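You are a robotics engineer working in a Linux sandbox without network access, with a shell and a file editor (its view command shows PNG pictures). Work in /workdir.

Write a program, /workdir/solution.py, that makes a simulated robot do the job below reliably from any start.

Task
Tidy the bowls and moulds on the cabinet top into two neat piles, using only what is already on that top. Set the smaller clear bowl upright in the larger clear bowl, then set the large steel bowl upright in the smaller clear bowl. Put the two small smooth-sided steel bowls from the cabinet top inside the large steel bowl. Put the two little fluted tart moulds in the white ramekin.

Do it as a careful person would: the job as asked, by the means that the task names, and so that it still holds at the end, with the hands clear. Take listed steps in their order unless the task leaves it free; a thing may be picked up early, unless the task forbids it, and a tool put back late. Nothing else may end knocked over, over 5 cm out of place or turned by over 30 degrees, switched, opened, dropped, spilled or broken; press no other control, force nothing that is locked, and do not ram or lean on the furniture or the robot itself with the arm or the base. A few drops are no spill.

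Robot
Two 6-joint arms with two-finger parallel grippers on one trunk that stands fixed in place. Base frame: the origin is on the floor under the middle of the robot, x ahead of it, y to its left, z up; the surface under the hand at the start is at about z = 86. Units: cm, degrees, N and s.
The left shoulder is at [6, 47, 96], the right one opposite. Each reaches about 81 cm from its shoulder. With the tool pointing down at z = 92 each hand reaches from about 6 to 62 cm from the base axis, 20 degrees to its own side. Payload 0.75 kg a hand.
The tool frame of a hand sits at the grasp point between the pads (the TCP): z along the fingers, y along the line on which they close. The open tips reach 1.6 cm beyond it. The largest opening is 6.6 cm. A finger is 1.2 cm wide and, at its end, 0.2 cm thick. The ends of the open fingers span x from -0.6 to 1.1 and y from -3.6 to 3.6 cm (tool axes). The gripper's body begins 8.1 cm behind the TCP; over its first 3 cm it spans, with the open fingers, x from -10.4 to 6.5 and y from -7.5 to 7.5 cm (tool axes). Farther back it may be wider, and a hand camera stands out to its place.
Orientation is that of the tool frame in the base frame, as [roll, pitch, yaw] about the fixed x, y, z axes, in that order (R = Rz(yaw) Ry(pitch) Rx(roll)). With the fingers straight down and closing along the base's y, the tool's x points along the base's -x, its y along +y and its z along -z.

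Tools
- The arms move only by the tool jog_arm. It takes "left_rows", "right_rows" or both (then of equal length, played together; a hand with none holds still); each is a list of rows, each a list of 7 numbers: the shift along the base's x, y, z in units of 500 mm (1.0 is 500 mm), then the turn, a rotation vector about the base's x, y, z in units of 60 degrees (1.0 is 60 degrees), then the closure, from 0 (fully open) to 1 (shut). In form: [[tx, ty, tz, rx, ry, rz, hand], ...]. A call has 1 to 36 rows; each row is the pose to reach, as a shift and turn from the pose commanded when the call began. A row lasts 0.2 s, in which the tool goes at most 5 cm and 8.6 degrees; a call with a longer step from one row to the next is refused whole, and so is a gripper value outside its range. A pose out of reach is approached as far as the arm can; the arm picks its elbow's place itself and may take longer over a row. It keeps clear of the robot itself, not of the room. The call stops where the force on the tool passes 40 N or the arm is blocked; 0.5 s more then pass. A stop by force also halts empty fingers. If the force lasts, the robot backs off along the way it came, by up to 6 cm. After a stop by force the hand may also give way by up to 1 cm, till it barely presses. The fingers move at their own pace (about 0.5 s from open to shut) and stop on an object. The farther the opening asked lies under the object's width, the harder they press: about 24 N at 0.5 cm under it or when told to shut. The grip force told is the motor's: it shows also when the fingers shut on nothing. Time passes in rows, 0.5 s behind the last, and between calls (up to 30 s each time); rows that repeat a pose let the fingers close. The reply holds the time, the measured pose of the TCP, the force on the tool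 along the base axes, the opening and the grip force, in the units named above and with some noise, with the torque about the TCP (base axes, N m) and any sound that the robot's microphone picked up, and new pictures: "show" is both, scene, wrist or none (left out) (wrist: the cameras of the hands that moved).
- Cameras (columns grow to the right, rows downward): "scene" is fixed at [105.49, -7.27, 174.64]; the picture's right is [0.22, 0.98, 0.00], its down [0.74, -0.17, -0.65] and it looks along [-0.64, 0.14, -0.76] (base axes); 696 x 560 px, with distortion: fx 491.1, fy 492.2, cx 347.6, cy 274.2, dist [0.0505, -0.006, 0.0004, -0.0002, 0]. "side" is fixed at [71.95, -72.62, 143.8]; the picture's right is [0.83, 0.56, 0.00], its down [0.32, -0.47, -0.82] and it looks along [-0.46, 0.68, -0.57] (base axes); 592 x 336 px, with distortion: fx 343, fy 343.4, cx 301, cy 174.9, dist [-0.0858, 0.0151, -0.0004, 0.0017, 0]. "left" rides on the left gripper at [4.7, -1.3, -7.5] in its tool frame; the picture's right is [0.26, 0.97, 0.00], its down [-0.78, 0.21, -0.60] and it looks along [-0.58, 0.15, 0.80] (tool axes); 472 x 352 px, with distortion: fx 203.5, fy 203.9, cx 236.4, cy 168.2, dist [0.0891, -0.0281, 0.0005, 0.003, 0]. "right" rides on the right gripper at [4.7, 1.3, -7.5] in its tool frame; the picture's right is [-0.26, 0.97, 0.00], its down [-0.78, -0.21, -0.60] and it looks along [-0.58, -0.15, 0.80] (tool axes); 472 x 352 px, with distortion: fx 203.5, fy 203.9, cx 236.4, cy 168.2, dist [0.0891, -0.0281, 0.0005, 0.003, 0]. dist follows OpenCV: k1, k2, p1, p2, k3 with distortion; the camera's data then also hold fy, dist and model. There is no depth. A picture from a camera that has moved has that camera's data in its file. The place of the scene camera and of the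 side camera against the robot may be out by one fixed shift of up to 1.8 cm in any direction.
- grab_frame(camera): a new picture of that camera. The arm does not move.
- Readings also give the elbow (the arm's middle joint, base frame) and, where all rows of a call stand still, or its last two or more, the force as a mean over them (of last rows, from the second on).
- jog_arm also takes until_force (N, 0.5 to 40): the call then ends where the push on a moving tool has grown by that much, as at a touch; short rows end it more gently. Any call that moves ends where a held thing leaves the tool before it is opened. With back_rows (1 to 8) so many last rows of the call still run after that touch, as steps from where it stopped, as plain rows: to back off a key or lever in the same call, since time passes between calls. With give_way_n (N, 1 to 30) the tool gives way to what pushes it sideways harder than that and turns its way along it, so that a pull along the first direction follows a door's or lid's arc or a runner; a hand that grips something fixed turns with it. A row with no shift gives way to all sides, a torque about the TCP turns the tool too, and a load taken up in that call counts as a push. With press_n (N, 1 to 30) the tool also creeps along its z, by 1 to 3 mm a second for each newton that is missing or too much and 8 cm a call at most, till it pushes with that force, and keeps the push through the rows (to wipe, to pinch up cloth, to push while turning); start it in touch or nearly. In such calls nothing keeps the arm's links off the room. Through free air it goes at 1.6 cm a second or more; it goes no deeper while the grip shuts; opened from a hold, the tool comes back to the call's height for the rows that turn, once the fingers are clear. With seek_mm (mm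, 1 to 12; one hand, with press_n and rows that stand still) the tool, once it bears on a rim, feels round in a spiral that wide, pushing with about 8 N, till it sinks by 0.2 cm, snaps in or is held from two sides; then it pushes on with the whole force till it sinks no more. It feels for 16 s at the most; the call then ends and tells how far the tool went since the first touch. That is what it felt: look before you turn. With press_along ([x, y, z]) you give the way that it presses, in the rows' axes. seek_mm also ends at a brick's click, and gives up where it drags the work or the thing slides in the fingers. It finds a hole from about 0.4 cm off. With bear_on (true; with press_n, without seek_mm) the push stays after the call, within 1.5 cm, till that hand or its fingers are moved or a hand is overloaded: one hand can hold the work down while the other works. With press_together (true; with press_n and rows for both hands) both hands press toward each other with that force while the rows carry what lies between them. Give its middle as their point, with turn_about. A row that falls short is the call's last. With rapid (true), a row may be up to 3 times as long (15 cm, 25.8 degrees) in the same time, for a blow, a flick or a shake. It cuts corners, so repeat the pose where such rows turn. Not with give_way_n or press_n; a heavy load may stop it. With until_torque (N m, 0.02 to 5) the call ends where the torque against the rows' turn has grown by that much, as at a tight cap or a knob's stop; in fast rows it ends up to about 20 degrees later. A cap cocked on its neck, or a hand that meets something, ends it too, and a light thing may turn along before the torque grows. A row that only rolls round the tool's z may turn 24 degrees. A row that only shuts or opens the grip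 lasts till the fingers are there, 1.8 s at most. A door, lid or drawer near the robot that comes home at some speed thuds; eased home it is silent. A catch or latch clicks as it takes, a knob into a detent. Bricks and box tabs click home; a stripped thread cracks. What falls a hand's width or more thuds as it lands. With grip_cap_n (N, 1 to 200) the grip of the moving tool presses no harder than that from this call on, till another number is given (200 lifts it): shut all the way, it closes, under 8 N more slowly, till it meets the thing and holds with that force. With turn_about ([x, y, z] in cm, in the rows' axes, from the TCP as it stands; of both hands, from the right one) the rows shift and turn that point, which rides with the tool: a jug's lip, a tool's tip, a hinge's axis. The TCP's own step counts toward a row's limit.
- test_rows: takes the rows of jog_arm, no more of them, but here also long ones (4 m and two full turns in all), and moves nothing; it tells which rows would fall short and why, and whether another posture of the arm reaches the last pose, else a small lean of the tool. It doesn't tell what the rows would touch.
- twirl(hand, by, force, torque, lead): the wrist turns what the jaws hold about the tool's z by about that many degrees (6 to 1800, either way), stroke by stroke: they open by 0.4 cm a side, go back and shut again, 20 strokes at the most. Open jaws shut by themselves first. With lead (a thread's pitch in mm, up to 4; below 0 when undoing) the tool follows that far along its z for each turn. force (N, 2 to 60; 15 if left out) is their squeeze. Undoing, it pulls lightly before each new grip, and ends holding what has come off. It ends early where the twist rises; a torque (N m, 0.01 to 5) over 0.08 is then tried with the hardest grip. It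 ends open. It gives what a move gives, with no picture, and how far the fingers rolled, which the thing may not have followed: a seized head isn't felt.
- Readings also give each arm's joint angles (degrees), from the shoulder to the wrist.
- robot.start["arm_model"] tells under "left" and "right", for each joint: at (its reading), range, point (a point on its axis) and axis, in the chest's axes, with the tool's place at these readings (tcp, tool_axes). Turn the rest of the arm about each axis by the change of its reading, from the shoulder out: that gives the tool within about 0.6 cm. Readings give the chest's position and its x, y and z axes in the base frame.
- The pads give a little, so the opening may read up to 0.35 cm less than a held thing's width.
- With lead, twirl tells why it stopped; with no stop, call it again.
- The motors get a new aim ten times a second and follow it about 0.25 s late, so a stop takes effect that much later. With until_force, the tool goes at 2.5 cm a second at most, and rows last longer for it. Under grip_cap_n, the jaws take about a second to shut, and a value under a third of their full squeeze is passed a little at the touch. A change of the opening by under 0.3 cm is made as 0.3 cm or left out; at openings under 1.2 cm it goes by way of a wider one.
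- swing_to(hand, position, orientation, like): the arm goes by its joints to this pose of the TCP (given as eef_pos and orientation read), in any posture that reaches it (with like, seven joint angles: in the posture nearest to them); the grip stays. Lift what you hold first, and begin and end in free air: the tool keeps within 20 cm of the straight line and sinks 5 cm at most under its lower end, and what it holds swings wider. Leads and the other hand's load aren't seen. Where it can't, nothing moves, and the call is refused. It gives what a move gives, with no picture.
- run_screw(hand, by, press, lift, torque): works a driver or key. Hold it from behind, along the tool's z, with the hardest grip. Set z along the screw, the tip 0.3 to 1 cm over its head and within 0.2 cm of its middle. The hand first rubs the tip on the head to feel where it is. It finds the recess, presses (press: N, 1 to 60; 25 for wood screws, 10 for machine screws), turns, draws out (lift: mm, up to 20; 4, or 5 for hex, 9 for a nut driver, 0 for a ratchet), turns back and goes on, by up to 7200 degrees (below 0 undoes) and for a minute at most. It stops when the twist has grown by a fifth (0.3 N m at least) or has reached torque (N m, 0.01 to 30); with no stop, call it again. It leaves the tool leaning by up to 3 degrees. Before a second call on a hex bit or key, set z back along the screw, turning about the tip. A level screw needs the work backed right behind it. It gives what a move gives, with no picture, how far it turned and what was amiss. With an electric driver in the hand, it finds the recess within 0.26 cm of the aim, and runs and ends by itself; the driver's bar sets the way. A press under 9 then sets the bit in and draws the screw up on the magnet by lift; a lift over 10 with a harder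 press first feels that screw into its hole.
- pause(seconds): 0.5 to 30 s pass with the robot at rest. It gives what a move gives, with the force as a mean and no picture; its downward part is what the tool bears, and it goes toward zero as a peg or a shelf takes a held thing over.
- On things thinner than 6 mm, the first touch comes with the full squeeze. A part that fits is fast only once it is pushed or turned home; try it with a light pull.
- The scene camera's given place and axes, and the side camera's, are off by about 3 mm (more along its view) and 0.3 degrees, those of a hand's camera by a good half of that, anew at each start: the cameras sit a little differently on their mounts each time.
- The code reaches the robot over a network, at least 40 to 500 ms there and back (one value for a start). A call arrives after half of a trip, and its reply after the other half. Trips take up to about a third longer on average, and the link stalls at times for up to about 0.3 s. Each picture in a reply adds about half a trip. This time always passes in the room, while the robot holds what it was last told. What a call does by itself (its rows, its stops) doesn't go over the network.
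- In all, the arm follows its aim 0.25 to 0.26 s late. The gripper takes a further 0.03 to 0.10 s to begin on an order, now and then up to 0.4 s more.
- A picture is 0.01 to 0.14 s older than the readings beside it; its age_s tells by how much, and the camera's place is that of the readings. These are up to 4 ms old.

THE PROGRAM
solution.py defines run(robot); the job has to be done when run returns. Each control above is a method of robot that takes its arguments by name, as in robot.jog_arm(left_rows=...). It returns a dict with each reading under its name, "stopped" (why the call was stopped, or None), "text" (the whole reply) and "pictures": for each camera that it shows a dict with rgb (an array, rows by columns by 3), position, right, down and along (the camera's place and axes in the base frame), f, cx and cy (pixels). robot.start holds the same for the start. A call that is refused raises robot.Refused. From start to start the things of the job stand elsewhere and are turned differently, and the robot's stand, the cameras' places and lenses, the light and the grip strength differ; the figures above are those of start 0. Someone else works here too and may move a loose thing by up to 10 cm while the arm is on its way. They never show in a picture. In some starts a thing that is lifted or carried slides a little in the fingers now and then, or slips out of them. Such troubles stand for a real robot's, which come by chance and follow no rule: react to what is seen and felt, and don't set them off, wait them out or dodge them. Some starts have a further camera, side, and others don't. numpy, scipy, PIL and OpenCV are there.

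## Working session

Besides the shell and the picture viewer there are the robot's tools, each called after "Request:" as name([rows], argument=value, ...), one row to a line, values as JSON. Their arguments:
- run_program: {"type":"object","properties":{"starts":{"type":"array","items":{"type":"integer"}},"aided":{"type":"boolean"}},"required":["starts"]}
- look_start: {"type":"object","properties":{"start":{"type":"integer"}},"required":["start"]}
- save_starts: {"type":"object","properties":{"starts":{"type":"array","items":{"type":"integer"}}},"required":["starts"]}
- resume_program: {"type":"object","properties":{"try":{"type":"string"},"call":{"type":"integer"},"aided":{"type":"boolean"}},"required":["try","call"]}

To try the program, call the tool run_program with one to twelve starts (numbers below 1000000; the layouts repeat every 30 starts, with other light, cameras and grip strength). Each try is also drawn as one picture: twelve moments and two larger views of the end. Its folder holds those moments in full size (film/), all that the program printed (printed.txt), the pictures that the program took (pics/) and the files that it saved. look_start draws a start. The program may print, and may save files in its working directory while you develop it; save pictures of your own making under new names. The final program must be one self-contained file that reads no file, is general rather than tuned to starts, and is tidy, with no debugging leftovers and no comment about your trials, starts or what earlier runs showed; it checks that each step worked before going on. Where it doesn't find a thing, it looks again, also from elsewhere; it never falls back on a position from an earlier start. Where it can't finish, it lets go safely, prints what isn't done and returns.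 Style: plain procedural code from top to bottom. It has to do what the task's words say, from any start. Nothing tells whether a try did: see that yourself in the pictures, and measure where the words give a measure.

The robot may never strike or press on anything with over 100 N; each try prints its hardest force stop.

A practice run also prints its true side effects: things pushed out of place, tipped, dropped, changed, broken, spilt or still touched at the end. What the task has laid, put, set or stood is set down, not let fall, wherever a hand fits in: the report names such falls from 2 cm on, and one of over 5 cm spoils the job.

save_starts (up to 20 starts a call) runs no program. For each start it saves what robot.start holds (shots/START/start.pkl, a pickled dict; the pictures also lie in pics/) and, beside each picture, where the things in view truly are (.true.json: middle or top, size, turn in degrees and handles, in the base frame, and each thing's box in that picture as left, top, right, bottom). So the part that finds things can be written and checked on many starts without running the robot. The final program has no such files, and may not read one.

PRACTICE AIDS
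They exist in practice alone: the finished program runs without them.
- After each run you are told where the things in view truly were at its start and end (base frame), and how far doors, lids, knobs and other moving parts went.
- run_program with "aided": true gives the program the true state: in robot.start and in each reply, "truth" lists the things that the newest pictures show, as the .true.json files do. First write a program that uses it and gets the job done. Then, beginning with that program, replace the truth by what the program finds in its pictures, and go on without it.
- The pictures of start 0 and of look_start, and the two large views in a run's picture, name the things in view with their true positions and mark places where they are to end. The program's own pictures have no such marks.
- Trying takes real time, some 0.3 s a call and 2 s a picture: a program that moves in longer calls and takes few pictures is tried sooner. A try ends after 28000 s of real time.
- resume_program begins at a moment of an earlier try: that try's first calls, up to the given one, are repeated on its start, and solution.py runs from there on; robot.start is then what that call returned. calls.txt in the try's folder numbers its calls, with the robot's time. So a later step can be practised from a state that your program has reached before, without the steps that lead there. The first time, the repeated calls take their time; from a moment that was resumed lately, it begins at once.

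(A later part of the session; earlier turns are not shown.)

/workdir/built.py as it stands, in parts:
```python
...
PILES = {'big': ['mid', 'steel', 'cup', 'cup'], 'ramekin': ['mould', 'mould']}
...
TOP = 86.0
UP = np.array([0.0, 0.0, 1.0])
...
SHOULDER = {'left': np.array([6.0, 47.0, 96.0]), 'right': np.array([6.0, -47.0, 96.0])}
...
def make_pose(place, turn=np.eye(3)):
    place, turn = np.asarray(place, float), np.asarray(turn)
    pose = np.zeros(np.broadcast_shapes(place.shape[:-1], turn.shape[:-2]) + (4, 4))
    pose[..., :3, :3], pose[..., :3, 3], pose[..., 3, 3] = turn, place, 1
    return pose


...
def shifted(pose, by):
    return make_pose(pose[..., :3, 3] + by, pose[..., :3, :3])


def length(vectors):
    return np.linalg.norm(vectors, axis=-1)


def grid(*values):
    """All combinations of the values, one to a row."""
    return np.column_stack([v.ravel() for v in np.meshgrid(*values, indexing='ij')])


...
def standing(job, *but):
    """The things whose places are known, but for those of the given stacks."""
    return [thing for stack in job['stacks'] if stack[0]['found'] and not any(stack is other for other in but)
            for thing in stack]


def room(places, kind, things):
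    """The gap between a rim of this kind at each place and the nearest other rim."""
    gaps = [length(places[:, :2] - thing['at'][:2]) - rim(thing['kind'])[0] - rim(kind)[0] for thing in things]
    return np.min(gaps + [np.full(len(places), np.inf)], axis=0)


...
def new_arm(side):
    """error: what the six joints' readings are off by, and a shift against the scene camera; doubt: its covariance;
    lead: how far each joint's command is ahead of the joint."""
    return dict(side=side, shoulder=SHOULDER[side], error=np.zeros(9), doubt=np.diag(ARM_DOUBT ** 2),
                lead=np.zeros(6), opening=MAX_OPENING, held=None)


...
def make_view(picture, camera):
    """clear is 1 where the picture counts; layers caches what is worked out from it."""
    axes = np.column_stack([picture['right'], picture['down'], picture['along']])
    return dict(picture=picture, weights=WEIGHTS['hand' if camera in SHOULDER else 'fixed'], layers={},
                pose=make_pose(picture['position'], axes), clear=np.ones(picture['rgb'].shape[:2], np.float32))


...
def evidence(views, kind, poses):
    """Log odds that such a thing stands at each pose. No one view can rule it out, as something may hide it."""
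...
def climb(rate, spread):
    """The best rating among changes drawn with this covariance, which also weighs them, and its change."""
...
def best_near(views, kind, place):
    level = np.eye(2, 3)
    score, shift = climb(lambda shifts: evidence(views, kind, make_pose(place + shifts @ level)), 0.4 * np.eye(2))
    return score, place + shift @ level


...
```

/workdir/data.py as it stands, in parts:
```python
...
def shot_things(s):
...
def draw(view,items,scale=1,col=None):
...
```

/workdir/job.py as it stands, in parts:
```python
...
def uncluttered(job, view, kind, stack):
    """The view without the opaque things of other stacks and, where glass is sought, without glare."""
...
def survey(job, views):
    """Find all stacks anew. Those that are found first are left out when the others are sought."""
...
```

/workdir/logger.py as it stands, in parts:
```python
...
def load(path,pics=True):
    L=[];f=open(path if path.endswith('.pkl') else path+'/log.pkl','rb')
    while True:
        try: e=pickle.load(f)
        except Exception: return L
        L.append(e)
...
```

```bash
cd /workdir; sed -n 60,100p runs/014_start136/calls.txt; python3 -c "
import json
d=json.load(open('shots/136/pics/000_scene.true.json'))
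print(json.dumps(d)[:2500])
"; cat runs/014_start136/pics/005_scene.json; cat runs/014_start136/pics/010_left.json; cat t_plan.py; cat logger.py
```

```text
60 123.3 s grab_frame
61 124.0 s grab_frame
62 126.2 s jog_arm
63 128.3 s jog_arm
64 128.8 s grab_frame
65 133.9 s jog_arm
66 134.3 s grab_frame
67 135.0 s grab_frame
68 141.5 s jog_arm
69 142.0 s grab_frame
70 144.4 s jog_arm
71 144.8 s grab_frame
72 147.2 s jog_arm
73 148.7 s jog_arm
74 150.8 s jog_arm
75 151.3 s grab_frame
76 151.9 s grab_frame
77 152.6 s grab_frame
78 156.3 s jog_arm
79 156.8 s grab_frame
80 157.4 s grab_frame
81 158.1 s grab_frame
82 160.7 s jog_arm
83 162.3 s jog_arm
84 163.9 s jog_arm
85 166.3 s jog_arm
86 168.3 s jog_arm
87 170.8 s jog_arm
88 171.3 s grab_frame
89 171.9 s grab_frame
90 172.7 s grab_frame
91 174.8 s jog_arm
92 176.6 s jog_arm
93 177.0 s grab_frame
94 181.5 s jog_arm
95 182.1 s grab_frame
96 182.7 s grab_frame
{"time_s": 0.0, "things": [{"name": "clear bowl", "centre": [54.3, 31.1, 89.4], "size": [17.0, 17.0, 6.9], "yaw": 22.0, "tilt": 0, "foot_top_z": [86.0, 92.9], "box": [496, 346, 639, 477]}, {"name": "glass bowl", "top": [58.5, 2.1, 86.4], "size": [8.1, 8.1], "yaw": 177.0}, {"name": "issue bowl", "centre": [54.6, -19.0, 89.0], "size": [13.0, 13.0, 6.1], "yaw": 71.0, "tilt": 0, "foot_top_z": [86.0, 92.1], "box": [99, 372, 212, 475]}, {"name": "glass bowl", "top": [54.3, 31.1, 86.4], "size": [7.0, 7.0], "yaw": 22.0}, {"name": "small steel bowl", "centre": [35.4, 14.0, 87.7], "size": [7.6, 7.8, 3.4], "yaw": 16.0, "tilt": 0, "foot_top_z": [86.0, 89.4], "box": [382, 278, 439, 333]}, {"name": "store bowl", "top": [54.6, -19.0, 86.4], "size": [5.7, 5.7], "yaw": 71.0}, {"name": "small steel bowl", "centre": [35.0, 26.8, 87.7], "size": [7.6, 7.8, 3.4], "yaw": 45.0, "tilt": 0, "foot_top_z":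 [86.0, 89.4], "box": [471, 276, 528, 329]}, {"name": "tart mould", "centre": [35.9, 3.5, 87.4], "size": [6.4, 5.5, 2.7], "yaw": 136.0, "tilt": 0, "foot_top_z": [86.0, 88.7], "box": [317, 291, 361, 331]}, {"name": "ramekin", "top": [33.6, -9.2, 86.4], "size": [4.9, 4.9], "yaw": -110.0}, {"name": "tart mould", "centre": [35.3, -20.5, 87.4], "size": [6.4, 5.5, 2.7], "yaw": 55.0, "tilt": 0, "foot_top_z": [86.0, 88.7], "box": [149, 290, 195, 331]}, {"name": "ramekin", "centre": [33.5, -9.4, 88.5], "size": [8.0, 8.2, 5.0], "yaw": -110.0, "tilt": 0, "foot_top_z": [86.0, 91.0], "box": [220, 265, 279, 328]}, {"name": "clear bowl", "centre": [58.5, 2.1, 90.0], "size": [20.0, 20.0, 8.1], "yaw": 177.0, "tilt": 0, "foot_top_z": [86.0, 94.1], "box": [243, 363, 415, 526]}, {"name": "baking cabinet drawer five", "centre": [44.9, 1.0, 71.1], "handles": [[26.8, 1.0, 73.0]], "moves": "slides", "axis": [-1.0, 0.0, 0.0], "now": 0.0, "shut_open": [0.0, 36.8]}]}
{"position": [97.21, 3.62, 168.39], "right": [0.0277, 0.9996, 0.0], "down": [0.7613, -0.0211, -0.6481], "along": [-0.6479, 0.0179, -0.7616], "f": 694.1, "cx": 347.6, "cy": 274.2, "fy": 695.6, "dist": [0.0505, -0.006, 0.0004, -0.0002, 0], "model": "radial", "age_s": 0.072}{"position": [35.72, 16.34, 117.46], "right": [-0.2521, 0.9672, 0.0323], "down": [0.7885, 0.1859, 0.5863], "along": [0.5611, 0.1732, -0.8095], "f": 203.5, "cx": 236.4, "cy": 168.2, "fy": 203.9, "dist": [0.0891, -0.0281, 0.0005, 0.003, 0], "model": "radial", "age_s": 0.053}from data import *
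def layout(s):
    T=shot_things(s)
    job=dict(arms={side:new_arm(side) for side in SHOULDER},stacks=[[dict(t,found=True,tries=0)] for t in T])
    rims=[t['at']+ring(rim(t['kind'])[0],0,16) for t in standing(job)]
    job['known_top']=cv2.convexHull(np.vstack(rims+[[[50,0,TOP]]])[:,:2].astype(np.float32))
    return job
def sim(s):
    job=layout(s);o=[];t0=time.time()
    for base,contents in PILES.items():
        pile=next(x for x in job['stacks'] if x[0]['kind']==base)
        for kind in contents:
            for _ in range(3):
                loose=sorted([x for x in job['stacks'] if x[0]['kind']==kind],key=lambda x:length(x[0]['at']-pile[0]['at']))
                st=loose[0];p=plan_step(job,st,pile)
                if not p: o.append(kind+' FAIL');break
                tw=np.degrees(np.arcsin(p['grip'][2,0]))
                o.append(f"{kind[:2]}{p['arm']['side'][0].upper()}{'' if p['pile'] else '*'}{p['cost']:.1f}/{tw:.0f}")
                if p['pile']:
                    st[0]['at']=seat_in(pile);pile.append(st[0]);job['stacks']=[x for x in job['stacks'] if x is not st];break
                st[0]['at']=p['spot']
    print(s,' '.join(o),f'{time.time()-t0:.0f}s',flush=True)
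if __name__=='__main__':
    for s in eval(sys.argv[1]): sim(s)
import pickle, cv2, numpy as np, sys, copy
KN={20.0:'big',17.0:'mid',13.0:'steel',8.0:'ramekin',7.6:'cup',6.4:'mould'}
class Logged:
    def __init__(s,robot):
        s.r=robot; s.start=robot.start; s.Refused=robot.Refused; s.f=open('log.pkl','wb'); s.n=0; s.job=None; s.notes=[]
        s.last=robot.start; s.write(robot.start,None)
    def where(s):
        f=sys._getframe(2);o=[]
        while f:
            if 'job' in f.f_locals and isinstance(f.f_locals['job'],dict): s.job=f.f_locals['job'];o.append(f.f_code.co_name)
            f=f.f_back
        return [n for n in o[::-1] if n not in('run','add_to_pile','transfer','play','wrapper')]
    def write(s,r,call):
        e={k:v for k,v in s.last.items() if k not in('pictures','truth','arm_model')}
        e.update({k:v for k,v in r.items() if k not in('pictures','arm_model')})
        e['pictures']={c:dict(p,rgb=cv2.imencode('.png',p['rgb'],[16,1])[1]) for c,p in r.get('pictures',{}).items()}
        e['tag']='/'.join(s.where()); e['call']=call; e['n']=s.n; e['notes']=s.notes; s.notes=[]
        if s.job: e['arms']=copy.deepcopy(s.job['arms']); e['stacks']=copy.deepcopy(s.job['stacks']); e['shifts']=dict(s.job['camera_shifts'])
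        pickle.dump(e,s.f); s.f.flush(); s.n+=1; s.truth=r.get('truth')
    def jog_arm(s,**k):
        r=s.r.jog_arm(**k); s.last=r; s.write(r,k); return r
    def grab_frame(s,**k):
        r=s.r.grab_frame(**k); s.write(r,k); return r
def load(path,pics=True):
    L=[];f=open(path if path.endswith('.pkl') else path+'/log.pkl','rb')
    while True:
        try: e=pickle.load(f)
        except Exception: return L
        L.append(e)
def pic(e,cam):
    p=e['pictures'][cam]; return dict(p,rgb=cv2.imdecode(p['rgb'],1))
def objs(truth,kind=None):
    return [dict(t,kind=KN[t['size'][0]]) for t in truth or [] if 'centre' in t and 'size' in t and t['size'][0] in KN and kind in(None,KN[t['size'][0]])]
def watched(module,R,names):
    def slim(x):
        if isinstance(x,dict): return {k:slim(v) for k,v in x.items() if k in('kind','at','found','cost','grip','pick','put','spot','side','error','confirmed','pose','arm','seat')}
        if isinstance(x,(list,tuple)): return [slim(v) for v in x]
        return copy.deepcopy(x) if isinstance(x,(np.ndarray,np.generic,float,int,str,bool,type(None))) else None
    def wrap(name,f):
        def wrapper(*a):
            before=slim(a);r=f(*a);R.notes.append(dict(f=name,before=before,after=slim(a),r=slim(r),by=sys._getframe(1).f_code.co_name));return r
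        return wrapper
    for n in names: setattr(module,n,wrap(n,getattr(module,n)))
```

```bash
cd /workdir; export OMP_NUM_THREADS=1 OPENBLAS_NUM_THREADS=1; cat data.py; cat train.py; ls shots | tr '\n' ' '; cat > r136.py <<'E'
from data import *
import json
def P(n):
    p=json.load(open(f'runs/014_start136/pics/{n}.json'));p['rgb']=cv2.imread(f'runs/014_start136/pics/{n}.png')[...,::-1].copy();return p
T=shot_things(136)
for n in ['005_scene','006_side','007_scene','008_side','025_scene']:
    v=make_view(P(n),n.split('_')[1])
    print(n,v['picture']['position'],v['picture']['f'])
    for t in T:
        s,p=best_near([v],t['kind'],t['at'])
        print('  ',t['kind'],t['at'],round(s,1),(p-t['at']).round(2))
E
python3 r136.py; python3 t_plan.py "[136]"
```

```text
from job import *
from logger import *
import json,glob,pickle,os,sys,time
np.set_printoptions(precision=2,suppress=True,linewidth=220)
def shot_things(s):
    G={};big=None
    for f in glob.glob(f'shots/{s}/pics/*.true.json'):
        T=json.load(open(f))['things']
        for t in objs(T):
            if abs(t['foot_top_z'][0]-86)<.3 and 20<t['centre'][0]<85 and abs(t['centre'][1])<60: G[(t['kind'],tuple(t['centre']))]=dict(kind=t['kind'],at=np.array([*t['centre'][:2],86.]))
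        for t in T:
            if t['name']=='glass bowl' and t['size'][0]==8.1: big=t['top']
    G=list(G.values())
    if big and not any(t['kind']=='big' for t in G): G.append(dict(kind='big',at=np.array([*big[:2],86.])))
    return G
def shot(s): return pickle.load(open(f'shots/{s}/start.pkl','rb'))
def project(view,P):
    x,y,z=apply(np.linalg.inv(view['pose']),P).T;return np.column_stack(pixels(view,x/np.maximum(z,.3),y/np.maximum(z,.3)))
def readpose(e,side): return make_pose(e[side+'_eef_pos'],euler('xyz',*e[side+'_orientation']))
def draw(view,items,scale=1,col=None):
    im=cv2.resize(view['picture']['rgb'][:,:,::-1]*(0.6+0.4*view['clear'][...,None]),None,fx=scale,fy=scale,interpolation=cv2.INTER_CUBIC).clip(0,255).astype(np.uint8)
    sp=ring(1,0,36)
    for kind,pose in items:
        r,z,seen=curves(kind,apply(np.linalg.inv(pose),view['pose'][None,:3,3]),sp)
        for i,c in ((0,(0,255,0)),(1,(0,0,255)),(3,(255,0,255))):
            for a,b in project(view,apply(pose,r[0,i,:,None]*sp+z[0,i,:,None]*UP))[seen[0,i]]:
                if abs(a)<3000 and abs(b)<3000: cv2.circle(im,(int((a+.5)*scale),int((b+.5)*scale)),1,c,-1)
    return im
def moved(x,about):
    x=np.atleast_2d(x)
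    return make_pose(about+x[:,:3],Rotation.from_rotvec(x[:,3:6],degrees=True).as_matrix())@make_pose(-about)
def true_things(e):
    T=[t for t in objs(e.get('truth')) if 20<t['centre'][0]<85 and abs(t['centre'][1])<60 and t['centre'][2]>86]
    for t in e.get('truth') or []:
        for name,size,kind in(('glass bowl',8.1,'big'),('ramekin',4.9,'ramekin')):
            if 'top' in t and t['name']==name and t['size'][0]==size and not any(x['kind']==kind for x in T):
                T.append(dict(kind=kind,centre=[*t['top'][:2],86+rim(kind)[1]/2],tilt=0))
    return T
_load=load
def load(run):
    L=_load(run);last={}
    for e in L:
        T=true_things(e)
        if not e.get('truth'): e['T']=[t for k in last for t in last[k]];continue
        for k in KINDS:
            now=[t for t in T if t['kind']==k]
            old=list(last.get(k,[]))
            for t in now:
                if old: old.pop(int(np.argmin([length(np.subtract(o['centre'],t['centre'])) for o in old])))
            last[k]=now+[dict(o,stale=True) for o in old][:(2 if k in('cup','mould') else 1)-len(now)]
        e['T']=[t for k in last for t in last[k]]
    return L
def true_items(e):
    return [(t['kind'],make_pose(np.array(t['centre'])-rim(t['kind'])[1]/2*UP),t['tilt']) for t in e['T']]
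from data import *
from scipy.optimize import minimize
from scipy.ndimage import maximum_filter
from scipy.special import expit,logsumexp
CON={'mid':'big','steel':'mid','cup':'steel','mould':'ramekin'}
OLD=[f'runs/006_start{s}' for s in(0,2,3,5,9,10,13,15,21,26)]
def chunk(v,k,P): return np.vstack([cues(v,k,P[i:i+1500]) for i in range(0,len(P),1500)])
def close(p,q): return length(p[:2,3]-q[:2,3])<3
def occl(v,items,kind,p0=None):
    v=dict(v,clear=v['clear'].copy())
    if kind in GLASS: v['clear']*=blur(v['picture']['rgb'].max(2),2)<240
    for k,p,_ in items:
        if k not in GLASS and (not close(p,p0) if p0 is not None else kind in GLASS): hide(v,apply(p,shell_points(k)),2)
    return v
def usable(items,k,p,near):
    mates=[(kk,q) for kk,q,_ in items if q is not p and close(p,q)]
    if k in GLASS: return all(kk in GLASS for kk,q in mates)
    if k in('cup','mould'): return not mates or (near and not any(kk==k and q[2,3]>p[2,3] for kk,q in mates))
    return True
def positives(v,items,kind,rng,near,src):
    out=[]
    for k,p,tl in items:
        ray=v['pose'][:3,3]-p[:3,3];dist=length(ray);ray/=dist
        if k!=kind or tl>(5 if near else 8) or not usable(items,k,p,near) or (near and dist>50) or ray[2]<(.5 if near else .42): continue
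        d=rng.normal(size=(70,3))*rng.choice([.15,.35,.7],(70,1));d[0]=0
        if not near: d[:,2]=0
        F=cues(occl(v,items,k,p),k,shifted(p,d+near*1.5*np.outer(d@ray,ray)))
        if F[0,0]>.3: out.append((F,d,src,p))
    return out
def negatives(v,items,kind,w,near):
    c=v['pose'][:3,3];h=max(min(c[2]-86,30),12);box=(c[0]-h,c[0]+h,c[1]-h,c[1]+h) if near else (22,86,-56,56);step=h/32 if near else .7
    xs,ys=np.arange(box[0],box[1],step),np.arange(box[2],box[3],step)
    G=grid(xs,ys,[86.]);vm=occl(v,items,kind);F=chunk(vm,kind,make_pose(G));sc=F@w
    for k,p,_ in items:
        if k==kind: sc[length(G[:,:2]-p[:2,3])<(2 if p[2,3]<86.3 else 9)]=-99
    sc[F[:,0]<.1]=-99
    m=sc.reshape(len(xs),-1);pk=np.flatnonzero((maximum_filter(m,3)==m).ravel()&(sc>-99));pk=pk[np.argsort(-sc[pk])][:12 if near else 25]
    ok=np.flatnonzero(sc>-99);out=[F[pk],F[np.random.choice(ok,4)]] if len(ok) else [F[:0]]
    for k,p,_ in items:
        if near or kind in('mid','steel'):
            same=[q for kk,q,_ in items if kk==kind and length(q[:2,3]-p[:2,3])<4]
            if (CON.get(kind)==k and not same) or (k==kind in('cup','mould') and len(same)==1 and p[2,3]>86.25):
                F=cues(vm,kind,shifted(p,np.random.normal(size=(300,3))*[.5,.5,0]+KINDS[k]['seat']*UP));out.append(F[np.argsort(-F@w)[:2]])
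    return np.vstack(out)
def fit(Pos,N,lam=1.0,l2=.006):
    A=np.array([p[0] for p in Pos]).astype(float);D=np.array([p[1] for p in Pos]);N=N.astype(float)
    T=np.exp(-.5*(D**2).sum(2)/.13**2);T/=T.sum(1,keepdims=True);P=np.einsum('nk,nkf->nf',T,A)
    def f(w):
        sp=P@w;sn=N@w;vp=P[:,0];vn=np.maximum(N[:,0],.3)
        a=np.logaddexp(0,4*vp-sp);b=np.logaddexp(0,sn+2*vn);S=A@w;Z=logsumexp(S,1)
        g=-expit(4*vp-sp)@P+.25*expit(sn+2*vn)@N+lam*(np.einsum('nk,nkf->f',np.exp(S-Z[:,None]),A)-P.sum(0))
        return (a.sum()+.25*b.sum()+lam*(Z-sp).sum())/len(P)+l2*w@w/20,g/len(P)+l2*w/10
    return minimize(f,np.zeros(A.shape[2]),jac=True,method='L-BFGS-B').x
def report(k,Pos,Neg,w):
    sp=np.array([(p[0]@w).max() for p in Pos]);e=np.array([length(p[1][(p[0]@w).argmax()]) for p in Pos]);sn=np.sort(Neg@w)[::-1]
    print(k,len(sp),'pos',np.percentile(sp,[0,2,10,50]).round(1),'neg',sn[[0,3,10,50]].round(1),'err',np.percentile(e,[50,90,99]).round(2).tolist(),flush=True)
def refit(v,items,W,c,sig,x0,near,spread):
    vv=dict(v,pose=np.linalg.inv(moved(x0,c)[0])@v['pose'])
    use=[(k,p,occl(vv,items,k,p)['clear']) for k,p,tl in items if tl<5 and usable(items,k,p,near)]
    use=[(k,p,m) for k,p,m in use if cues(dict(vv,clear=m),k,p[None])[0,0]>.1]
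    if not use: return x0,0
    sc,x=climb(lambda X:sum(np.logaddexp(cues(dict(v,clear=m),k,moved(X+x0,c)@p)@W[k],-5) for k,p,m in use)-.5*(((X+x0)/sig)**2).sum(1),np.diag((sig*spread)**2));return x+x0,sc
def far_views(C,W,runs,redo):
    sig=np.array([.8,.8,.8,.2,.2,.2]);done=set()
    def fin(key,cam,p,items,e):
        v=make_view(p,cam);c=v['pose'][:3,3]
        for s in SHOULDER: hide_arm(v,readpose(e,s),np.array(e[s+'_elbow']),SHOULDER[s])
        if key not in C or (redo and key not in done): C[key]=refit(v,items,W,c,sig,C.get(key,np.zeros(6)),False,.4 if key in C else 1)[0]
        done.add(key);v['pose']=np.linalg.inv(moved(C[key],c)[0])@v['pose'];return v
    for s in sorted(map(int,os.listdir('shots'))):
        S=shot(s);items=[(t['kind'],make_pose(t['at']),0) for t in shot_things(s)]
        for cam in('scene','side'):
            if cam in S['pictures']: yield (s,cam),fin((s,cam),cam,S['pictures'][cam],items,S),items
    for run in runs:
        for e in load(run):
            for cam in('scene','side'):
                old=e['tag']=='survey' and not(run[-6:]=='start0' and 170<e['n']<360)
                if cam in e['pictures'] and (old or e['tag'].endswith('join_pile/fixed_views') or e['tag']=='take_stock/fixed_views' and e['n']<6):
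                    items=true_items(e)
                    if len(items)>=6: yield (run,e['n'],cam),fin((run,cam),cam,pic(e,cam),items,e),items
def near_views(C,W,runs,redo):
    O=pickle.load(open('wfit2.pkl','rb'));sig=np.array([.7,.7,.7,3,3,3])
    for run in runs:
        L=load(run)
        for e in L:
            for side in SHOULDER:
                key=(run,e['n'])
                if side not in e['pictures'] or not e['n']: continue
                if run in OLD and (e['tag'] not in('dest','hover','entry','after') or key not in O or max(s[1] for s in O[key]['ss'])<4): continue
                if run not in OLD and e['arms'][side]['held']: continue
                v=make_view(pic(e,side),side);hand=readpose(e,side);hide_fingers(v,hand,e[side+'_opening']);items=true_items(e);c=hand[:3,3]
                if key not in C:
                    if run in OLD: C[key]=O[key]['x']
                    else:
                        arm=dict(e['arms'][side],error=L[e['n']+1]['arms'][side]['error']);M=hand@np.linalg.inv(hand_pose(arm))
                        x0=np.r_[apply(M,c[None])[0]-c,Rotation.from_matrix(M[:3,:3]).as_rotvec(degrees=True)];x0[:2]+=frame_shift(L)
                        C[key]=refit(v,items,W,c,sig*2,x0,True,.25)[0]
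                elif redo: C[key]=refit(v,items,W,c,sig*1.5,C[key],True,.2)[0]
                v['pose']=np.linalg.inv(moved(C[key],c)[0])@v['pose'];yield key,v,items
def frame_shift(L):
    e=[e for e in L if 'overlook' in e['tag']][0];T=true_items([e for e in L if 'scene' in e['pictures'] and e['n']][0])
    return np.median([min((s[0]['at'][:2]-p[:2,3] for k,p,_ in T if k==s[0]['kind']),key=length,default=np.zeros(2)) for s in e['stacks']],0)
if __name__=='__main__':
    m=sys.argv[1];near=m=='hand';rng=np.random.default_rng(0);runs=OLD+sorted(r for g in sys.argv[2:] for r in glob.glob(f'runs/{g}*'))
    if os.path.exists(f'w_{m}.pkl'): W,_,_,C=pickle.load(open(f'w_{m}.pkl','rb'))
    else:
        C=pickle.load(open('fit_near.pkl' if near else 'fit_far.pkl','rb'))[3];W={k:np.array([-15,16,14,0,0,8,0,0,0,0,0,0,0,6,3,0,8*(k in GLASS),0,0,-12.]) for k in KINDS}
    Neg={k:[] for k in KINDS}
    for rnd in range(3):
        Pos={k:[] for k in KINDS}
        for i,(key,v,items) in enumerate((near_views if near else far_views)(C,W,runs,rnd==1)):
            for k in KINDS:
                Pos[k]+=positives(v,items,k,rng,near,key)
                if i%3==rnd: Neg[k].append(negatives(v,items,k,W[k],near))
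        for k in KINDS:
            W[k]=fit(Pos[k],np.vstack(Neg[k]))
            if rnd==2: report(k,Pos[k],np.vstack(Neg[k]),W[k])
    pickle.dump((W,Pos,Neg,C),open(f'w_{m}.pkl','wb'))
0 1 10 11 12 13 136 14 15 16 17 18 19 2 20 21 22 23 24 25 26 27 28 29 3 30 31 32 33 34 35 36 37 38 39 4 5 6 7 8 9 005_scene [97.21, 3.62, 168.39] 694.1
   mid [54.3 31.1 86. ] 8.1 [0.19 0.54 0.  ]
   steel [ 54.6 -19.   86. ] 7.7 [0.3  0.34 0.  ]
   cup [35.4 14.  86. ] 4.7 [-0.57  0.37  0.  ]
   cup [35.  26.8 86. ] 6.1 [-0.06  0.75  0.  ]
   mould [35.9  3.5 86. ] 9.5 [-0.27  0.46  0.  ]
   mould [ 35.3 -20.5  86. ] 3.5 [-0.39  0.29  0.  ]
   ramekin [33.5 -9.4 86. ] 12.7 [-0.14  0.45  0.  ]
   big [58.5  2.1 86. ] 11.2 [-0.06  0.37  0.  ]
006_side [75.3, -63.83, 138.79] 364.2
   mid [54.3 31.1 86. ] -5.0 [0. 0. 0.]
   steel [ 54.6 -19.   86. ] 5.1 [ 0.91 -0.1   0.  ]
   cup [35.4 14.  86. ] -4.7 [ 0.3  -0.27  0.  ]
   cup [35.  26.8 86. ] -1.1 [0.86 0.18 0.  ]
   mould [35.9  3.5 86. ] 7.7 [0.78 0.31 0.  ]
   mould [ 35.3 -20.5  86. ] 5.1 [0.78 0.38 0.  ]
   ramekin [33.5 -9.4 86. ] 9.4 [0.6  0.51 0.  ]
   big [58.5  2.1 86. ] -1.0 [0.7  0.34 0.  ]
007_scene [97.21, 3.62, 168.39] 694.1
   mid [54.3 31.1 86. ] 8.8 [0.21 0.5  0.  ]
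   steel [ 54.6 -19.   86. ] 7.1 [0.33 0.34 0.  ]
   cup [35.4 14.  86. ] 4.7 [-0.45  0.43  0.  ]
   cup [35.  26.8 86. ] 5.5 [-0.22  0.38  0.  ]
   mould [35.9  3.5 86. ] 8.5 [-0.28  0.45  0.  ]
   mould [ 35.3 -20.5  86. ] 4.0 [-0.26  0.27  0.  ]
   ramekin [33.5 -9.4 86. ] 12.7 [-0.16  0.45  0.  ]
   big [58.5  2.1 86. ] 11.0 [-0.03  0.37  0.  ]
008_side [75.3, -63.83, 138.79] 364.2
   mid [54.3 31.1 86. ] -5.0 [0. 0. 0.]
   steel [ 54.6 -19.   86. ] 4.7 [ 0.87 -0.03  0.  ]
   cup [35.4 14.  86. ] -3.9 [ 0.4  -0.15  0.  ]
   cup [35.  26.8 86. ] -1.2 [0.79 0.16 0.  ]
   mould [35.9  3.5 86. ] 8.9 [0.78 0.32 0.  ]
   mould [ 35.3 -20.5  86. ] 5.4 [0.77 0.39 0.  ]
   ramekin [33.5 -9.4 86. ] 9.3 [0.59 0.55 0.  ]
   big [58.5  2.1 86. ] -0.8 [0.69 0.3  0.  ]
025_scene [97.21, 3.62, 168.39] 694.1
   mid [54.3 31.1 86. ] 8.5 [0.19 0.55 0.  ]
   steel [ 54.6 -19.   86. ] 7.5 [0.28 0.3  0.  ]
   cup [35.4 14.  86. ] 5.4 [-0.45  0.44  0.  ]
   cup [35.  26.8 86. ] 6.1 [-0.22  0.37  0.  ]
   mould [35.9  3.5 86. ] 9.3 [-0.28  0.44  0.  ]
   mould [ 35.3 -20.5  86. ] 3.4 [-0.26  0.28  0.  ]
   ramekin [33.5 -9.4 86. ] 12.9 [-0.15  0.45  0.  ]
   big [58.5  2.1 86. ] 12.1 [-0.04  0.45  0.  ]
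136 miL2.3/-27 stR2.7/40 cuL2.8/28 cuL1.6/-40 moR1.7/0 moR2.0/0 2s
```

```bash
cd /workdir; export OMP_NUM_THREADS=1 OPENBLAS_NUM_THREADS=1; cat > r136.py <<'E'
from data import *
import job as J
import json
def P(n):
    p=json.load(open(f'runs/014_start136/pics/{n}.json'));p['rgb']=cv2.imread(f'runs/014_start136/pics/{n}.png')[...,::-1].copy();return p
T=shot_things(136)
kinds = [kind for base, contents in PILES.items() for kind in [base] + contents]
job = dict(arms={side: new_arm(side) for side in SHOULDER}, camera_shifts={'scene': np.zeros(3)},
               stacks=[[dict(kind=kind, at=TOP * UP, found=False, missed_at=np.inf, tries=0)] for kind in kinds])
ol=J.locate
def loc(job,views,stack):
    r=ol(job,views,stack);print('   ',stack[0]['kind'],round(r[0],1),r[1]);return r
J.locate=loc
J.survey(job,[make_view(P('004_scene'),'scene')])
v=make_view(P('006_side'),'side')
marks = [(uncluttered(job, v, stack[0]['kind'], stack), stack[0]) for stack in job['stacks'] if stack[0]['found']]
score, shift = climb(lambda shifts: sum((evidence([seen], thing['kind'], make_pose(thing['at'] + shifts)) for seen, thing in marks), 0.0), np.diag([1.0, 1.0, 0.4]))
print(score,shift)
v=make_view(P('008_side'),'side');v['pose']=shifted(v['pose'],-shift)
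J.survey(job,[make_view(P('007_scene'),'scene'),v])
cv2.imwrite('v/a.png',draw(v,[(s[0]['kind'],make_pose(s[0]['at'])) for s in job['stacks']],2))
E
python3 r136.py
```

```text
    ramekin 13.1 [33.36 -8.95 86.  ]
    steel 7.2 [ 54.94 -18.63  86.  ]
    cup 5.8 [34.87 27.34 86.  ]
    cup 5.3 [34.95 14.46 86.  ]
    mould 9.2 [35.62  3.96 86.  ]
    mould 3.9 [ 34.98 -20.21  86.  ]
    big -inf [ 0.  0. 86.]
    mid 7.9 [54.59 31.57 86.  ]
22.30315534179035 [ 0.67  0.32 -0.39]
    ramekin 22.9 [33.27 -8.79 86.  ]
    steel 10.4 [ 54.87 -18.74  86.  ]
    cup 7.2 [34.9  27.41 86.  ]
    cup 5.9 [34.95 14.46 86.  ]
    mould 20.2 [35.65  3.99 86.  ]
    mould 10.0 [ 35.08 -20.22  86.  ]
    mid 4.3 [54.49 31.63 86.  ]
    big -inf [ 0.  0. 86.]
```

View /workdir/v/a.png

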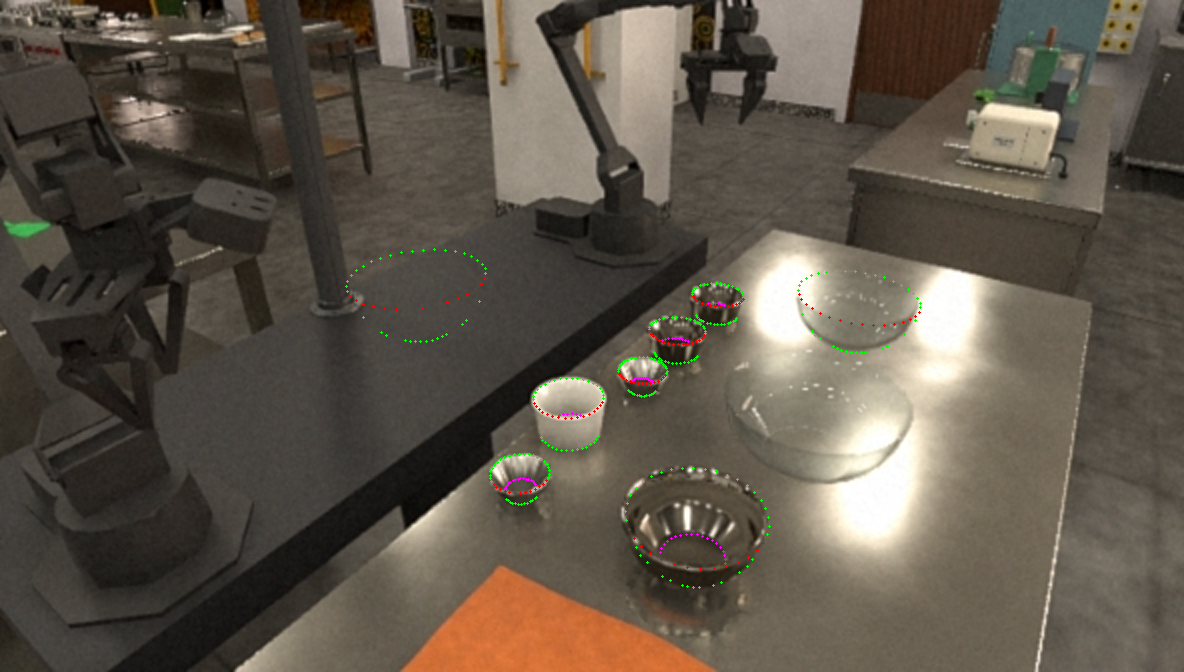

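```bash
cd /workdir; export OMP_NUM_THREADS=1 OPENBLAS_NUM_THREADS=1; cat >> r136.py <<'E'
st=job['stacks'][0]
for names in (['004_scene'],['007_scene']):
    vs=[uncluttered(job,make_view(P(n),n.split('_')[1]),'big',st) for n in names]
    places = grid(np.arange(24, 86, 0.6), np.arange(-56, 56, 0.6), [86])
    places = places[room(places, 'big', standing(job, st)) > -3]
    t0=time.time();e=evidence(vs,'big',make_pose(places));print(time.time()-t0,len(places))
    o=np.argsort(-e)[:6];print(places[o],e[o])
    near=length(places[:,:2]-[58.45,2.5])<1.0;print(np.c_[places[near],e[near]])
    print(best_near(vs,'big',np.array([58.5,2.1,86])))
E
python3 r136.py | tail -42
```

```text
    mid 4.3 [54.49 31.63 86.  ]
    big -inf [ 0.  0. 86.]
0.11174297332763672 12545
[[ 80.4 -43.4  86. ]
 [ 51.  -50.   86. ]
 [ 51.  -49.4  86. ]
 [ 51.  -48.8  86. ]
 [ 51.  -48.2  86. ]
 [ 80.4 -47.6  86. ]] [0.01 0.01 0.01 0.01 0.01 0.01]
[[57.6   2.2  86.   -5.  ]
 [57.6   2.8  86.   -5.  ]
 [58.2   1.6  86.   -5.  ]
 [58.2   2.2  86.   -1.86]
 [58.2   2.8  86.   -2.42]
 [58.2   3.4  86.   -5.  ]
 [58.8   1.6  86.   -5.  ]
 [58.8   2.2  86.   -4.37]
 [58.8   2.8  86.   -0.95]
 [58.8   3.4  86.   -5.  ]
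 [59.4   2.2  86.   -5.  ]
 [59.4   2.8  86.   -5.  ]]
(np.float64(11.935515234591128), array([58.43,  2.46, 86.  ]))
0.12433171272277832 12545
[[ 77.4  52.6  86. ]
 [ 61.8 -56.   86. ]
 [ 61.8 -55.4  86. ]
 [ 62.4 -49.4  86. ]
 [ 62.4 -48.8  86. ]
 [ 43.8 -53.6  86. ]] [0.01 0.01 0.01 0.01 0.01 0.01]
[[57.6   2.2  86.   -5.  ]
 [57.6   2.8  86.   -5.  ]
 [58.2   1.6  86.   -5.  ]
 [58.2   2.2  86.   -2.89]
 [58.2   2.8  86.   -4.45]
 [58.2   3.4  86.   -5.  ]
 [58.8   1.6  86.   -5.  ]
 [58.8   2.2  86.   -1.84]
 [58.8   2.8  86.   -1.68]
 [58.8   3.4  86.   -5.  ]
 [59.4   2.2  86.   -5.  ]
 [59.4   2.8  86.   -5.  ]]
(np.float64(11.002624097341151), array([58.47,  2.47, 86.  ]))
```

Request:
save_starts(starts=[1020,1021,1022,1023,1024,1025,1026,1027,1028,1029,1030,1031,1032,1033,1034,1035,1036,1037,1038,1039])

```text
shots/1020: start.pkl, pics/000_scene.true.json, pics/000_right.true.json, pics/000_left.true.json, pics/000_side.true.json
shots/1021: start.pkl, pics/000_scene.true.json, pics/000_right.true.json, pics/000_left.true.json, pics/000_side.true.json
shots/1022: start.pkl, pics/000_scene.true.json, pics/000_right.true.json, pics/000_left.true.json, pics/000_side.true.json
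shots/1023: start.pkl, pics/000_scene.true.json, pics/000_right.true.json, pics/000_left.true.json, pics/000_side.true.json
shots/1024: start.pkl, pics/000_scene.true.json, pics/000_right.true.json, pics/000_left.true.json, pics/000_side.true.json
shots/1025: start.pkl, pics/000_scene.true.json, pics/000_right.true.json, pics/000_left.true.json, pics/000_side.true.json
shots/1026: start.pkl, pics/000_scene.true.json, pics/000_right.true.json, pics/000_left.true.json, pics/000_side.true.json
shots/1027: start.pkl, pics/000_scene.true.json, pics/000_right.true.json, pics/000_left.true.json, pics/000_side.true.json
shots/1028: start.pkl, pics/000_scene.true.json, pics/000_right.true.json, pics/000_left.true.json, pics/000_side.true.json
shots/1029: start.pkl, pics/000_scene.true.json, pics/000_right.true.json, pics/000_left.true.json, pics/000_side.true.json
shots/1030: start.pkl, pics/000_scene.true.json, pics/000_right.true.json, pics/000_left.true.json, pics/000_side.true.json
shots/1031: start.pkl, pics/000_scene.true.json, pics/000_right.true.json, pics/000_left.true.json, pics/000_side.true.json
shots/1032: start.pkl, pics/000_scene.true.json, pics/000_right.true.json, pics/000_left.true.json, pics/000_side.true.json
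shots/1033: start.pkl, pics/000_scene.true.json, pics/000_right.true.json, pics/000_left.true.json, pics/000_side.true.json
shots/1034: start.pkl, pics/000_scene.true.json, pics/000_right.true.json, pics/000_left.true.json, pics/000_side.true.json
shots/1035: start.pkl, pics/000_scene.true.json, pics/000_right.true.json, pics/000_left.true.json, pics/000_side.true.json
shots/1036: start.pkl, pics/000_scene.true.json, pics/000_right.true.json, pics/000_left.true.json, pics/000_side.true.json
shots/1037: start.pkl, pics/000_scene.true.json, pics/000_right.true.json, pics/000_left.true.json, pics/000_side.true.json
shots/1038: start.pkl, pics/000_scene.true.json, pics/000_right.true.json, pics/000_left.true.json, pics/000_side.true.json
shots/1039: start.pkl, pics/000_scene.true.json, pics/000_right.true.json, pics/000_left.true.json, pics/000_side.true.json
```

Request:
save_starts(starts=[1040,1041,1042,1043,1044,1045,1046,1047,1048,1049,1050,1051,1052,1053,1054,1055,1056,1057,1058,1059])

```text
shots/1040: start.pkl, pics/000_scene.true.json, pics/000_right.true.json, pics/000_left.true.json, pics/000_side.true.json
shots/1041: start.pkl, pics/000_scene.true.json, pics/000_right.true.json, pics/000_left.true.json, pics/000_side.true.json
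shots/1042: start.pkl, pics/000_scene.true.json, pics/000_right.true.json, pics/000_left.true.json, pics/000_side.true.json
shots/1043: start.pkl, pics/000_scene.true.json, pics/000_right.true.json, pics/000_left.true.json, pics/000_side.true.json
shots/1044: start.pkl, pics/000_scene.true.json, pics/000_right.true.json, pics/000_left.true.json, pics/000_side.true.json
shots/1045: start.pkl, pics/000_scene.true.json, pics/000_right.true.json, pics/000_left.true.json, pics/000_side.true.json
shots/1046: start.pkl, pics/000_scene.true.json, pics/000_right.true.json, pics/000_left.true.json, pics/000_side.true.json
shots/1047: start.pkl, pics/000_scene.true.json, pics/000_right.true.json, pics/000_left.true.json, pics/000_side.true.json
shots/1048: start.pkl, pics/000_scene.true.json, pics/000_right.true.json, pics/000_left.true.json, pics/000_side.true.json
shots/1049: start.pkl, pics/000_scene.true.json, pics/000_right.true.json, pics/000_left.true.json, pics/000_side.true.json
shots/1050: start.pkl, pics/000_scene.true.json, pics/000_right.true.json, pics/000_left.true.json, pics/000_side.true.json
shots/1051: start.pkl, pics/000_scene.true.json, pics/000_right.true.json, pics/000_left.true.json, pics/000_side.true.json
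shots/1052: start.pkl, pics/000_scene.true.json, pics/000_right.true.json, pics/000_left.true.json, pics/000_side.true.json
shots/1053: start.pkl, pics/000_scene.true.json, pics/000_right.true.json, pics/000_left.true.json, pics/000_side.true.json
shots/1054: start.pkl, pics/000_scene.true.json, pics/000_right.true.json, pics/000_left.true.json, pics/000_side.true.json
shots/1055: start.pkl, pics/000_scene.true.json, pics/000_right.true.json, pics/000_left.true.json, pics/000_side.true.json
shots/1056: start.pkl, pics/000_scene.true.json, pics/000_right.true.json, pics/000_left.true.json, pics/000_side.true.json
shots/1057: start.pkl, pics/000_scene.true.json, pics/000_right.true.json, pics/000_left.true.json, pics/000_side.true.json
shots/1058: start.pkl, pics/000_scene.true.json, pics/000_right.true.json, pics/000_left.true.json, pics/000_side.true.json
shots/1059: start.pkl, pics/000_scene.true.json, pics/000_right.true.json, pics/000_left.true.json, pics/000_side.true.json
```

Request:
save_starts(starts=[1060,1061,1062,1063,1064,1065,1066,1067,1068,1069,1070,1071,1072,1073,1074,1075,1076,1077,1078,1079])

```text
shots/1060: start.pkl, pics/000_scene.true.json, pics/000_right.true.json, pics/000_left.true.json, pics/000_side.true.json
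shots/1061: start.pkl, pics/000_scene.true.json, pics/000_right.true.json, pics/000_left.true.json, pics/000_side.true.json
shots/1062: start.pkl, pics/000_scene.true.json, pics/000_right.true.json, pics/000_left.true.json, pics/000_side.true.json
shots/1063: start.pkl, pics/000_scene.true.json, pics/000_right.true.json, pics/000_left.true.json, pics/000_side.true.json
shots/1064: start.pkl, pics/000_scene.true.json, pics/000_right.true.json, pics/000_left.true.json, pics/000_side.true.json
shots/1065: start.pkl, pics/000_scene.true.json, pics/000_right.true.json, pics/000_left.true.json, pics/000_side.true.json
shots/1066: start.pkl, pics/000_scene.true.json, pics/000_right.true.json, pics/000_left.true.json, pics/000_side.true.json
shots/1067: start.pkl, pics/000_scene.true.json, pics/000_right.true.json, pics/000_left.true.json, pics/000_side.true.json
shots/1068: start.pkl, pics/000_scene.true.json, pics/000_right.true.json, pics/000_left.true.json, pics/000_side.true.json
shots/1069: start.pkl, pics/000_scene.true.json, pics/000_right.true.json, pics/000_left.true.json, pics/000_side.true.json
shots/1070: start.pkl, pics/000_scene.true.json, pics/000_right.true.json, pics/000_left.true.json, pics/000_side.true.json
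shots/1071: start.pkl, pics/000_scene.true.json, pics/000_right.true.json, pics/000_left.true.json, pics/000_side.true.json
shots/1072: start.pkl, pics/000_scene.true.json, pics/000_right.true.json, pics/000_left.true.json, pics/000_side.true.json
shots/1073: start.pkl, pics/000_scene.true.json, pics/000_right.true.json, pics/000_left.true.json, pics/000_side.true.json
shots/1074: start.pkl, pics/000_scene.true.json, pics/000_right.true.json, pics/000_left.true.json, pics/000_side.true.json
shots/1075: start.pkl, pics/000_scene.true.json, pics/000_right.true.json, pics/000_left.true.json, pics/000_side.true.json
shots/1076: start.pkl, pics/000_scene.true.json, pics/000_right.true.json, pics/000_left.true.json, pics/000_side.true.json
shots/1077: start.pkl, pics/000_scene.true.json, pics/000_right.true.json, pics/000_left.true.json, pics/000_side.true.json
shots/1078: start.pkl, pics/000_scene.true.json, pics/000_right.true.json, pics/000_left.true.json, pics/000_side.true.json
shots/1079: start.pkl, pics/000_scene.true.json, pics/000_right.true.json, pics/000_left.true.json, pics/000_side.true.json
```

Request:
save_starts(starts=[1080,1081,1082,1083,1084,1085,1086,1087,1088,1089,1090,1091,1092,1093,1094,1095,1096,1097,1098,1099])

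```text
shots/1080: start.pkl, pics/000_scene.true.json, pics/000_right.true.json, pics/000_left.true.json, pics/000_side.true.json
shots/1081: start.pkl, pics/000_scene.true.json, pics/000_right.true.json, pics/000_left.true.json, pics/000_side.true.json
shots/1082: start.pkl, pics/000_scene.true.json, pics/000_right.true.json, pics/000_left.true.json, pics/000_side.true.json
shots/1083: start.pkl, pics/000_scene.true.json, pics/000_right.true.json, pics/000_left.true.json, pics/000_side.true.json
shots/1084: start.pkl, pics/000_scene.true.json, pics/000_right.true.json, pics/000_left.true.json, pics/000_side.true.json
shots/1085: start.pkl, pics/000_scene.true.json, pics/000_right.true.json, pics/000_left.true.json, pics/000_side.true.json
shots/1086: start.pkl, pics/000_scene.true.json, pics/000_right.true.json, pics/000_left.true.json, pics/000_side.true.json
shots/1087: start.pkl, pics/000_scene.true.json, pics/000_right.true.json, pics/000_left.true.json, pics/000_side.true.json
shots/1088: start.pkl, pics/000_scene.true.json, pics/000_right.true.json, pics/000_left.true.json, pics/000_side.true.json
shots/1089: start.pkl, pics/000_scene.true.json, pics/000_right.true.json, pics/000_left.true.json, pics/000_side.true.json
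shots/1090: start.pkl, pics/000_scene.true.json, pics/000_right.true.json, pics/000_left.true.json, pics/000_side.true.json
shots/1091: start.pkl, pics/000_scene.true.json, pics/000_right.true.json, pics/000_left.true.json, pics/000_side.true.json
shots/1092: start.pkl, pics/000_scene.true.json, pics/000_right.true.json, pics/000_left.true.json, pics/000_side.true.json
shots/1093: start.pkl, pics/000_scene.true.json, pics/000_right.true.json, pics/000_left.true.json, pics/000_side.true.json
shots/1094: start.pkl, pics/000_scene.true.json, pics/000_right.true.json, pics/000_left.true.json, pics/000_side.true.json
shots/1095: start.pkl, pics/000_scene.true.json, pics/000_right.true.json, pics/000_left.true.json, pics/000_side.true.json
shots/1096: start.pkl, pics/000_scene.true.json, pics/000_right.true.json, pics/000_left.true.json, pics/000_side.true.json
shots/1097: start.pkl, pics/000_scene.true.json, pics/000_right.true.json, pics/000_left.true.json, pics/000_side.true.json
shots/1098: start.pkl, pics/000_scene.true.json, pics/000_right.true.json, pics/000_left.true.json, pics/000_side.true.json
shots/1099: start.pkl, pics/000_scene.true.json, pics/000_right.true.json, pics/000_left.true.json, pics/000_side.true.json
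```

Request:
save_starts(starts=[1100,1101,1102,1103,1104,1105,1106,1107,1108,1109,1110,1111,1112,1113,1114,1115,1116,1117,1118,1119])

```text
shots/1100: start.pkl, pics/000_scene.true.json, pics/000_right.true.json, pics/000_left.true.json, pics/000_side.true.json
shots/1101: start.pkl, pics/000_scene.true.json, pics/000_right.true.json, pics/000_left.true.json, pics/000_side.true.json
shots/1102: start.pkl, pics/000_scene.true.json, pics/000_right.true.json, pics/000_left.true.json, pics/000_side.true.json
shots/1103: start.pkl, pics/000_scene.true.json, pics/000_right.true.json, pics/000_left.true.json, pics/000_side.true.json
shots/1104: start.pkl, pics/000_scene.true.json, pics/000_right.true.json, pics/000_left.true.json, pics/000_side.true.json
shots/1105: start.pkl, pics/000_scene.true.json, pics/000_right.true.json, pics/000_left.true.json, pics/000_side.true.json
shots/1106: start.pkl, pics/000_scene.true.json, pics/000_right.true.json, pics/000_left.true.json, pics/000_side.true.json
shots/1107: start.pkl, pics/000_scene.true.json, pics/000_right.true.json, pics/000_left.true.json, pics/000_side.true.json
shots/1108: start.pkl, pics/000_scene.true.json, pics/000_right.true.json, pics/000_left.true.json, pics/000_side.true.json
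shots/1109: start.pkl, pics/000_scene.true.json, pics/000_right.true.json, pics/000_left.true.json, pics/000_side.true.json
shots/1110: start.pkl, pics/000_scene.true.json, pics/000_right.true.json, pics/000_left.true.json, pics/000_side.true.json
shots/1111: start.pkl, pics/000_scene.true.json, pics/000_right.true.json, pics/000_left.true.json, pics/000_side.true.json
shots/1112: start.pkl, pics/000_scene.true.json, pics/000_right.true.json, pics/000_left.true.json, pics/000_side.true.json
shots/1113: start.pkl, pics/000_scene.true.json, pics/000_right.true.json, pics/000_left.true.json, pics/000_side.true.json
shots/1114: start.pkl, pics/000_scene.true.json, pics/000_right.true.json, pics/000_left.true.json, pics/000_side.true.json
shots/1115: start.pkl, pics/000_scene.true.json, pics/000_right.true.json, pics/000_left.true.json, pics/000_side.true.json
shots/1116: start.pkl, pics/000_scene.true.json, pics/000_right.true.json, pics/000_left.true.json, pics/000_side.true.json
shots/1117: start.pkl, pics/000_scene.true.json, pics/000_right.true.json, pics/000_left.true.json, pics/000_side.true.json
shots/1118: start.pkl, pics/000_scene.true.json, pics/000_right.true.json, pics/000_left.true.json, pics/000_side.true.json
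shots/1119: start.pkl, pics/000_scene.true.json, pics/000_right.true.json, pics/000_left.true.json, pics/000_side.true.json
```

Request:
save_starts(starts=[1120,1121,1122,1123,1124,1125,1126,1127,1128,1129,1130,1131,1132,1133,1134,1135,1136,1137,1138,1139])

```text
shots/1120: start.pkl, pics/000_scene.true.json, pics/000_right.true.json, pics/000_left.true.json, pics/000_side.true.json
shots/1121: start.pkl, pics/000_scene.true.json, pics/000_right.true.json, pics/000_left.true.json, pics/000_side.true.json
shots/1122: start.pkl, pics/000_scene.true.json, pics/000_right.true.json, pics/000_left.true.json, pics/000_side.true.json
shots/1123: start.pkl, pics/000_scene.true.json, pics/000_right.true.json, pics/000_left.true.json, pics/000_side.true.json
shots/1124: start.pkl, pics/000_scene.true.json, pics/000_right.true.json, pics/000_left.true.json, pics/000_side.true.json
shots/1125: start.pkl, pics/000_scene.true.json, pics/000_right.true.json, pics/000_left.true.json, pics/000_side.true.json
shots/1126: start.pkl, pics/000_scene.true.json, pics/000_right.true.json, pics/000_left.true.json, pics/000_side.true.json
shots/1127: start.pkl, pics/000_scene.true.json, pics/000_right.true.json, pics/000_left.true.json, pics/000_side.true.json
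shots/1128: start.pkl, pics/000_scene.true.json, pics/000_right.true.json, pics/000_left.true.json, pics/000_side.true.json
shots/1129: start.pkl, pics/000_scene.true.json, pics/000_right.true.json, pics/000_left.true.json, pics/000_side.true.json
shots/1130: start.pkl, pics/000_scene.true.json, pics/000_right.true.json, pics/000_left.true.json, pics/000_side.true.json
shots/1131: start.pkl, pics/000_scene.true.json, pics/000_right.true.json, pics/000_left.true.json, pics/000_side.true.json
shots/1132: start.pkl, pics/000_scene.true.json, pics/000_right.true.json, pics/000_left.true.json, pics/000_side.true.json
shots/1133: start.pkl, pics/000_scene.true.json, pics/000_right.true.json, pics/000_left.true.json, pics/000_side.true.json
shots/1134: start.pkl, pics/000_scene.true.json, pics/000_right.true.json, pics/000_left.true.json, pics/000_side.true.json
shots/1135: start.pkl, pics/000_scene.true.json, pics/000_right.true.json, pics/000_left.true.json, pics/000_side.true.json
shots/1136: start.pkl, pics/000_scene.true.json, pics/000_right.true.json, pics/000_left.true.json, pics/000_side.true.json
shots/1137: start.pkl, pics/000_scene.true.json, pics/000_right.true.json, pics/000_left.true.json, pics/000_side.true.json
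shots/1138: start.pkl, pics/000_scene.true.json, pics/000_right.true.json, pics/000_left.true.json, pics/000_side.true.json
shots/1139: start.pkl, pics/000_scene.true.json, pics/000_right.true.json, pics/000_left.true.json, pics/000_side.true.json
```

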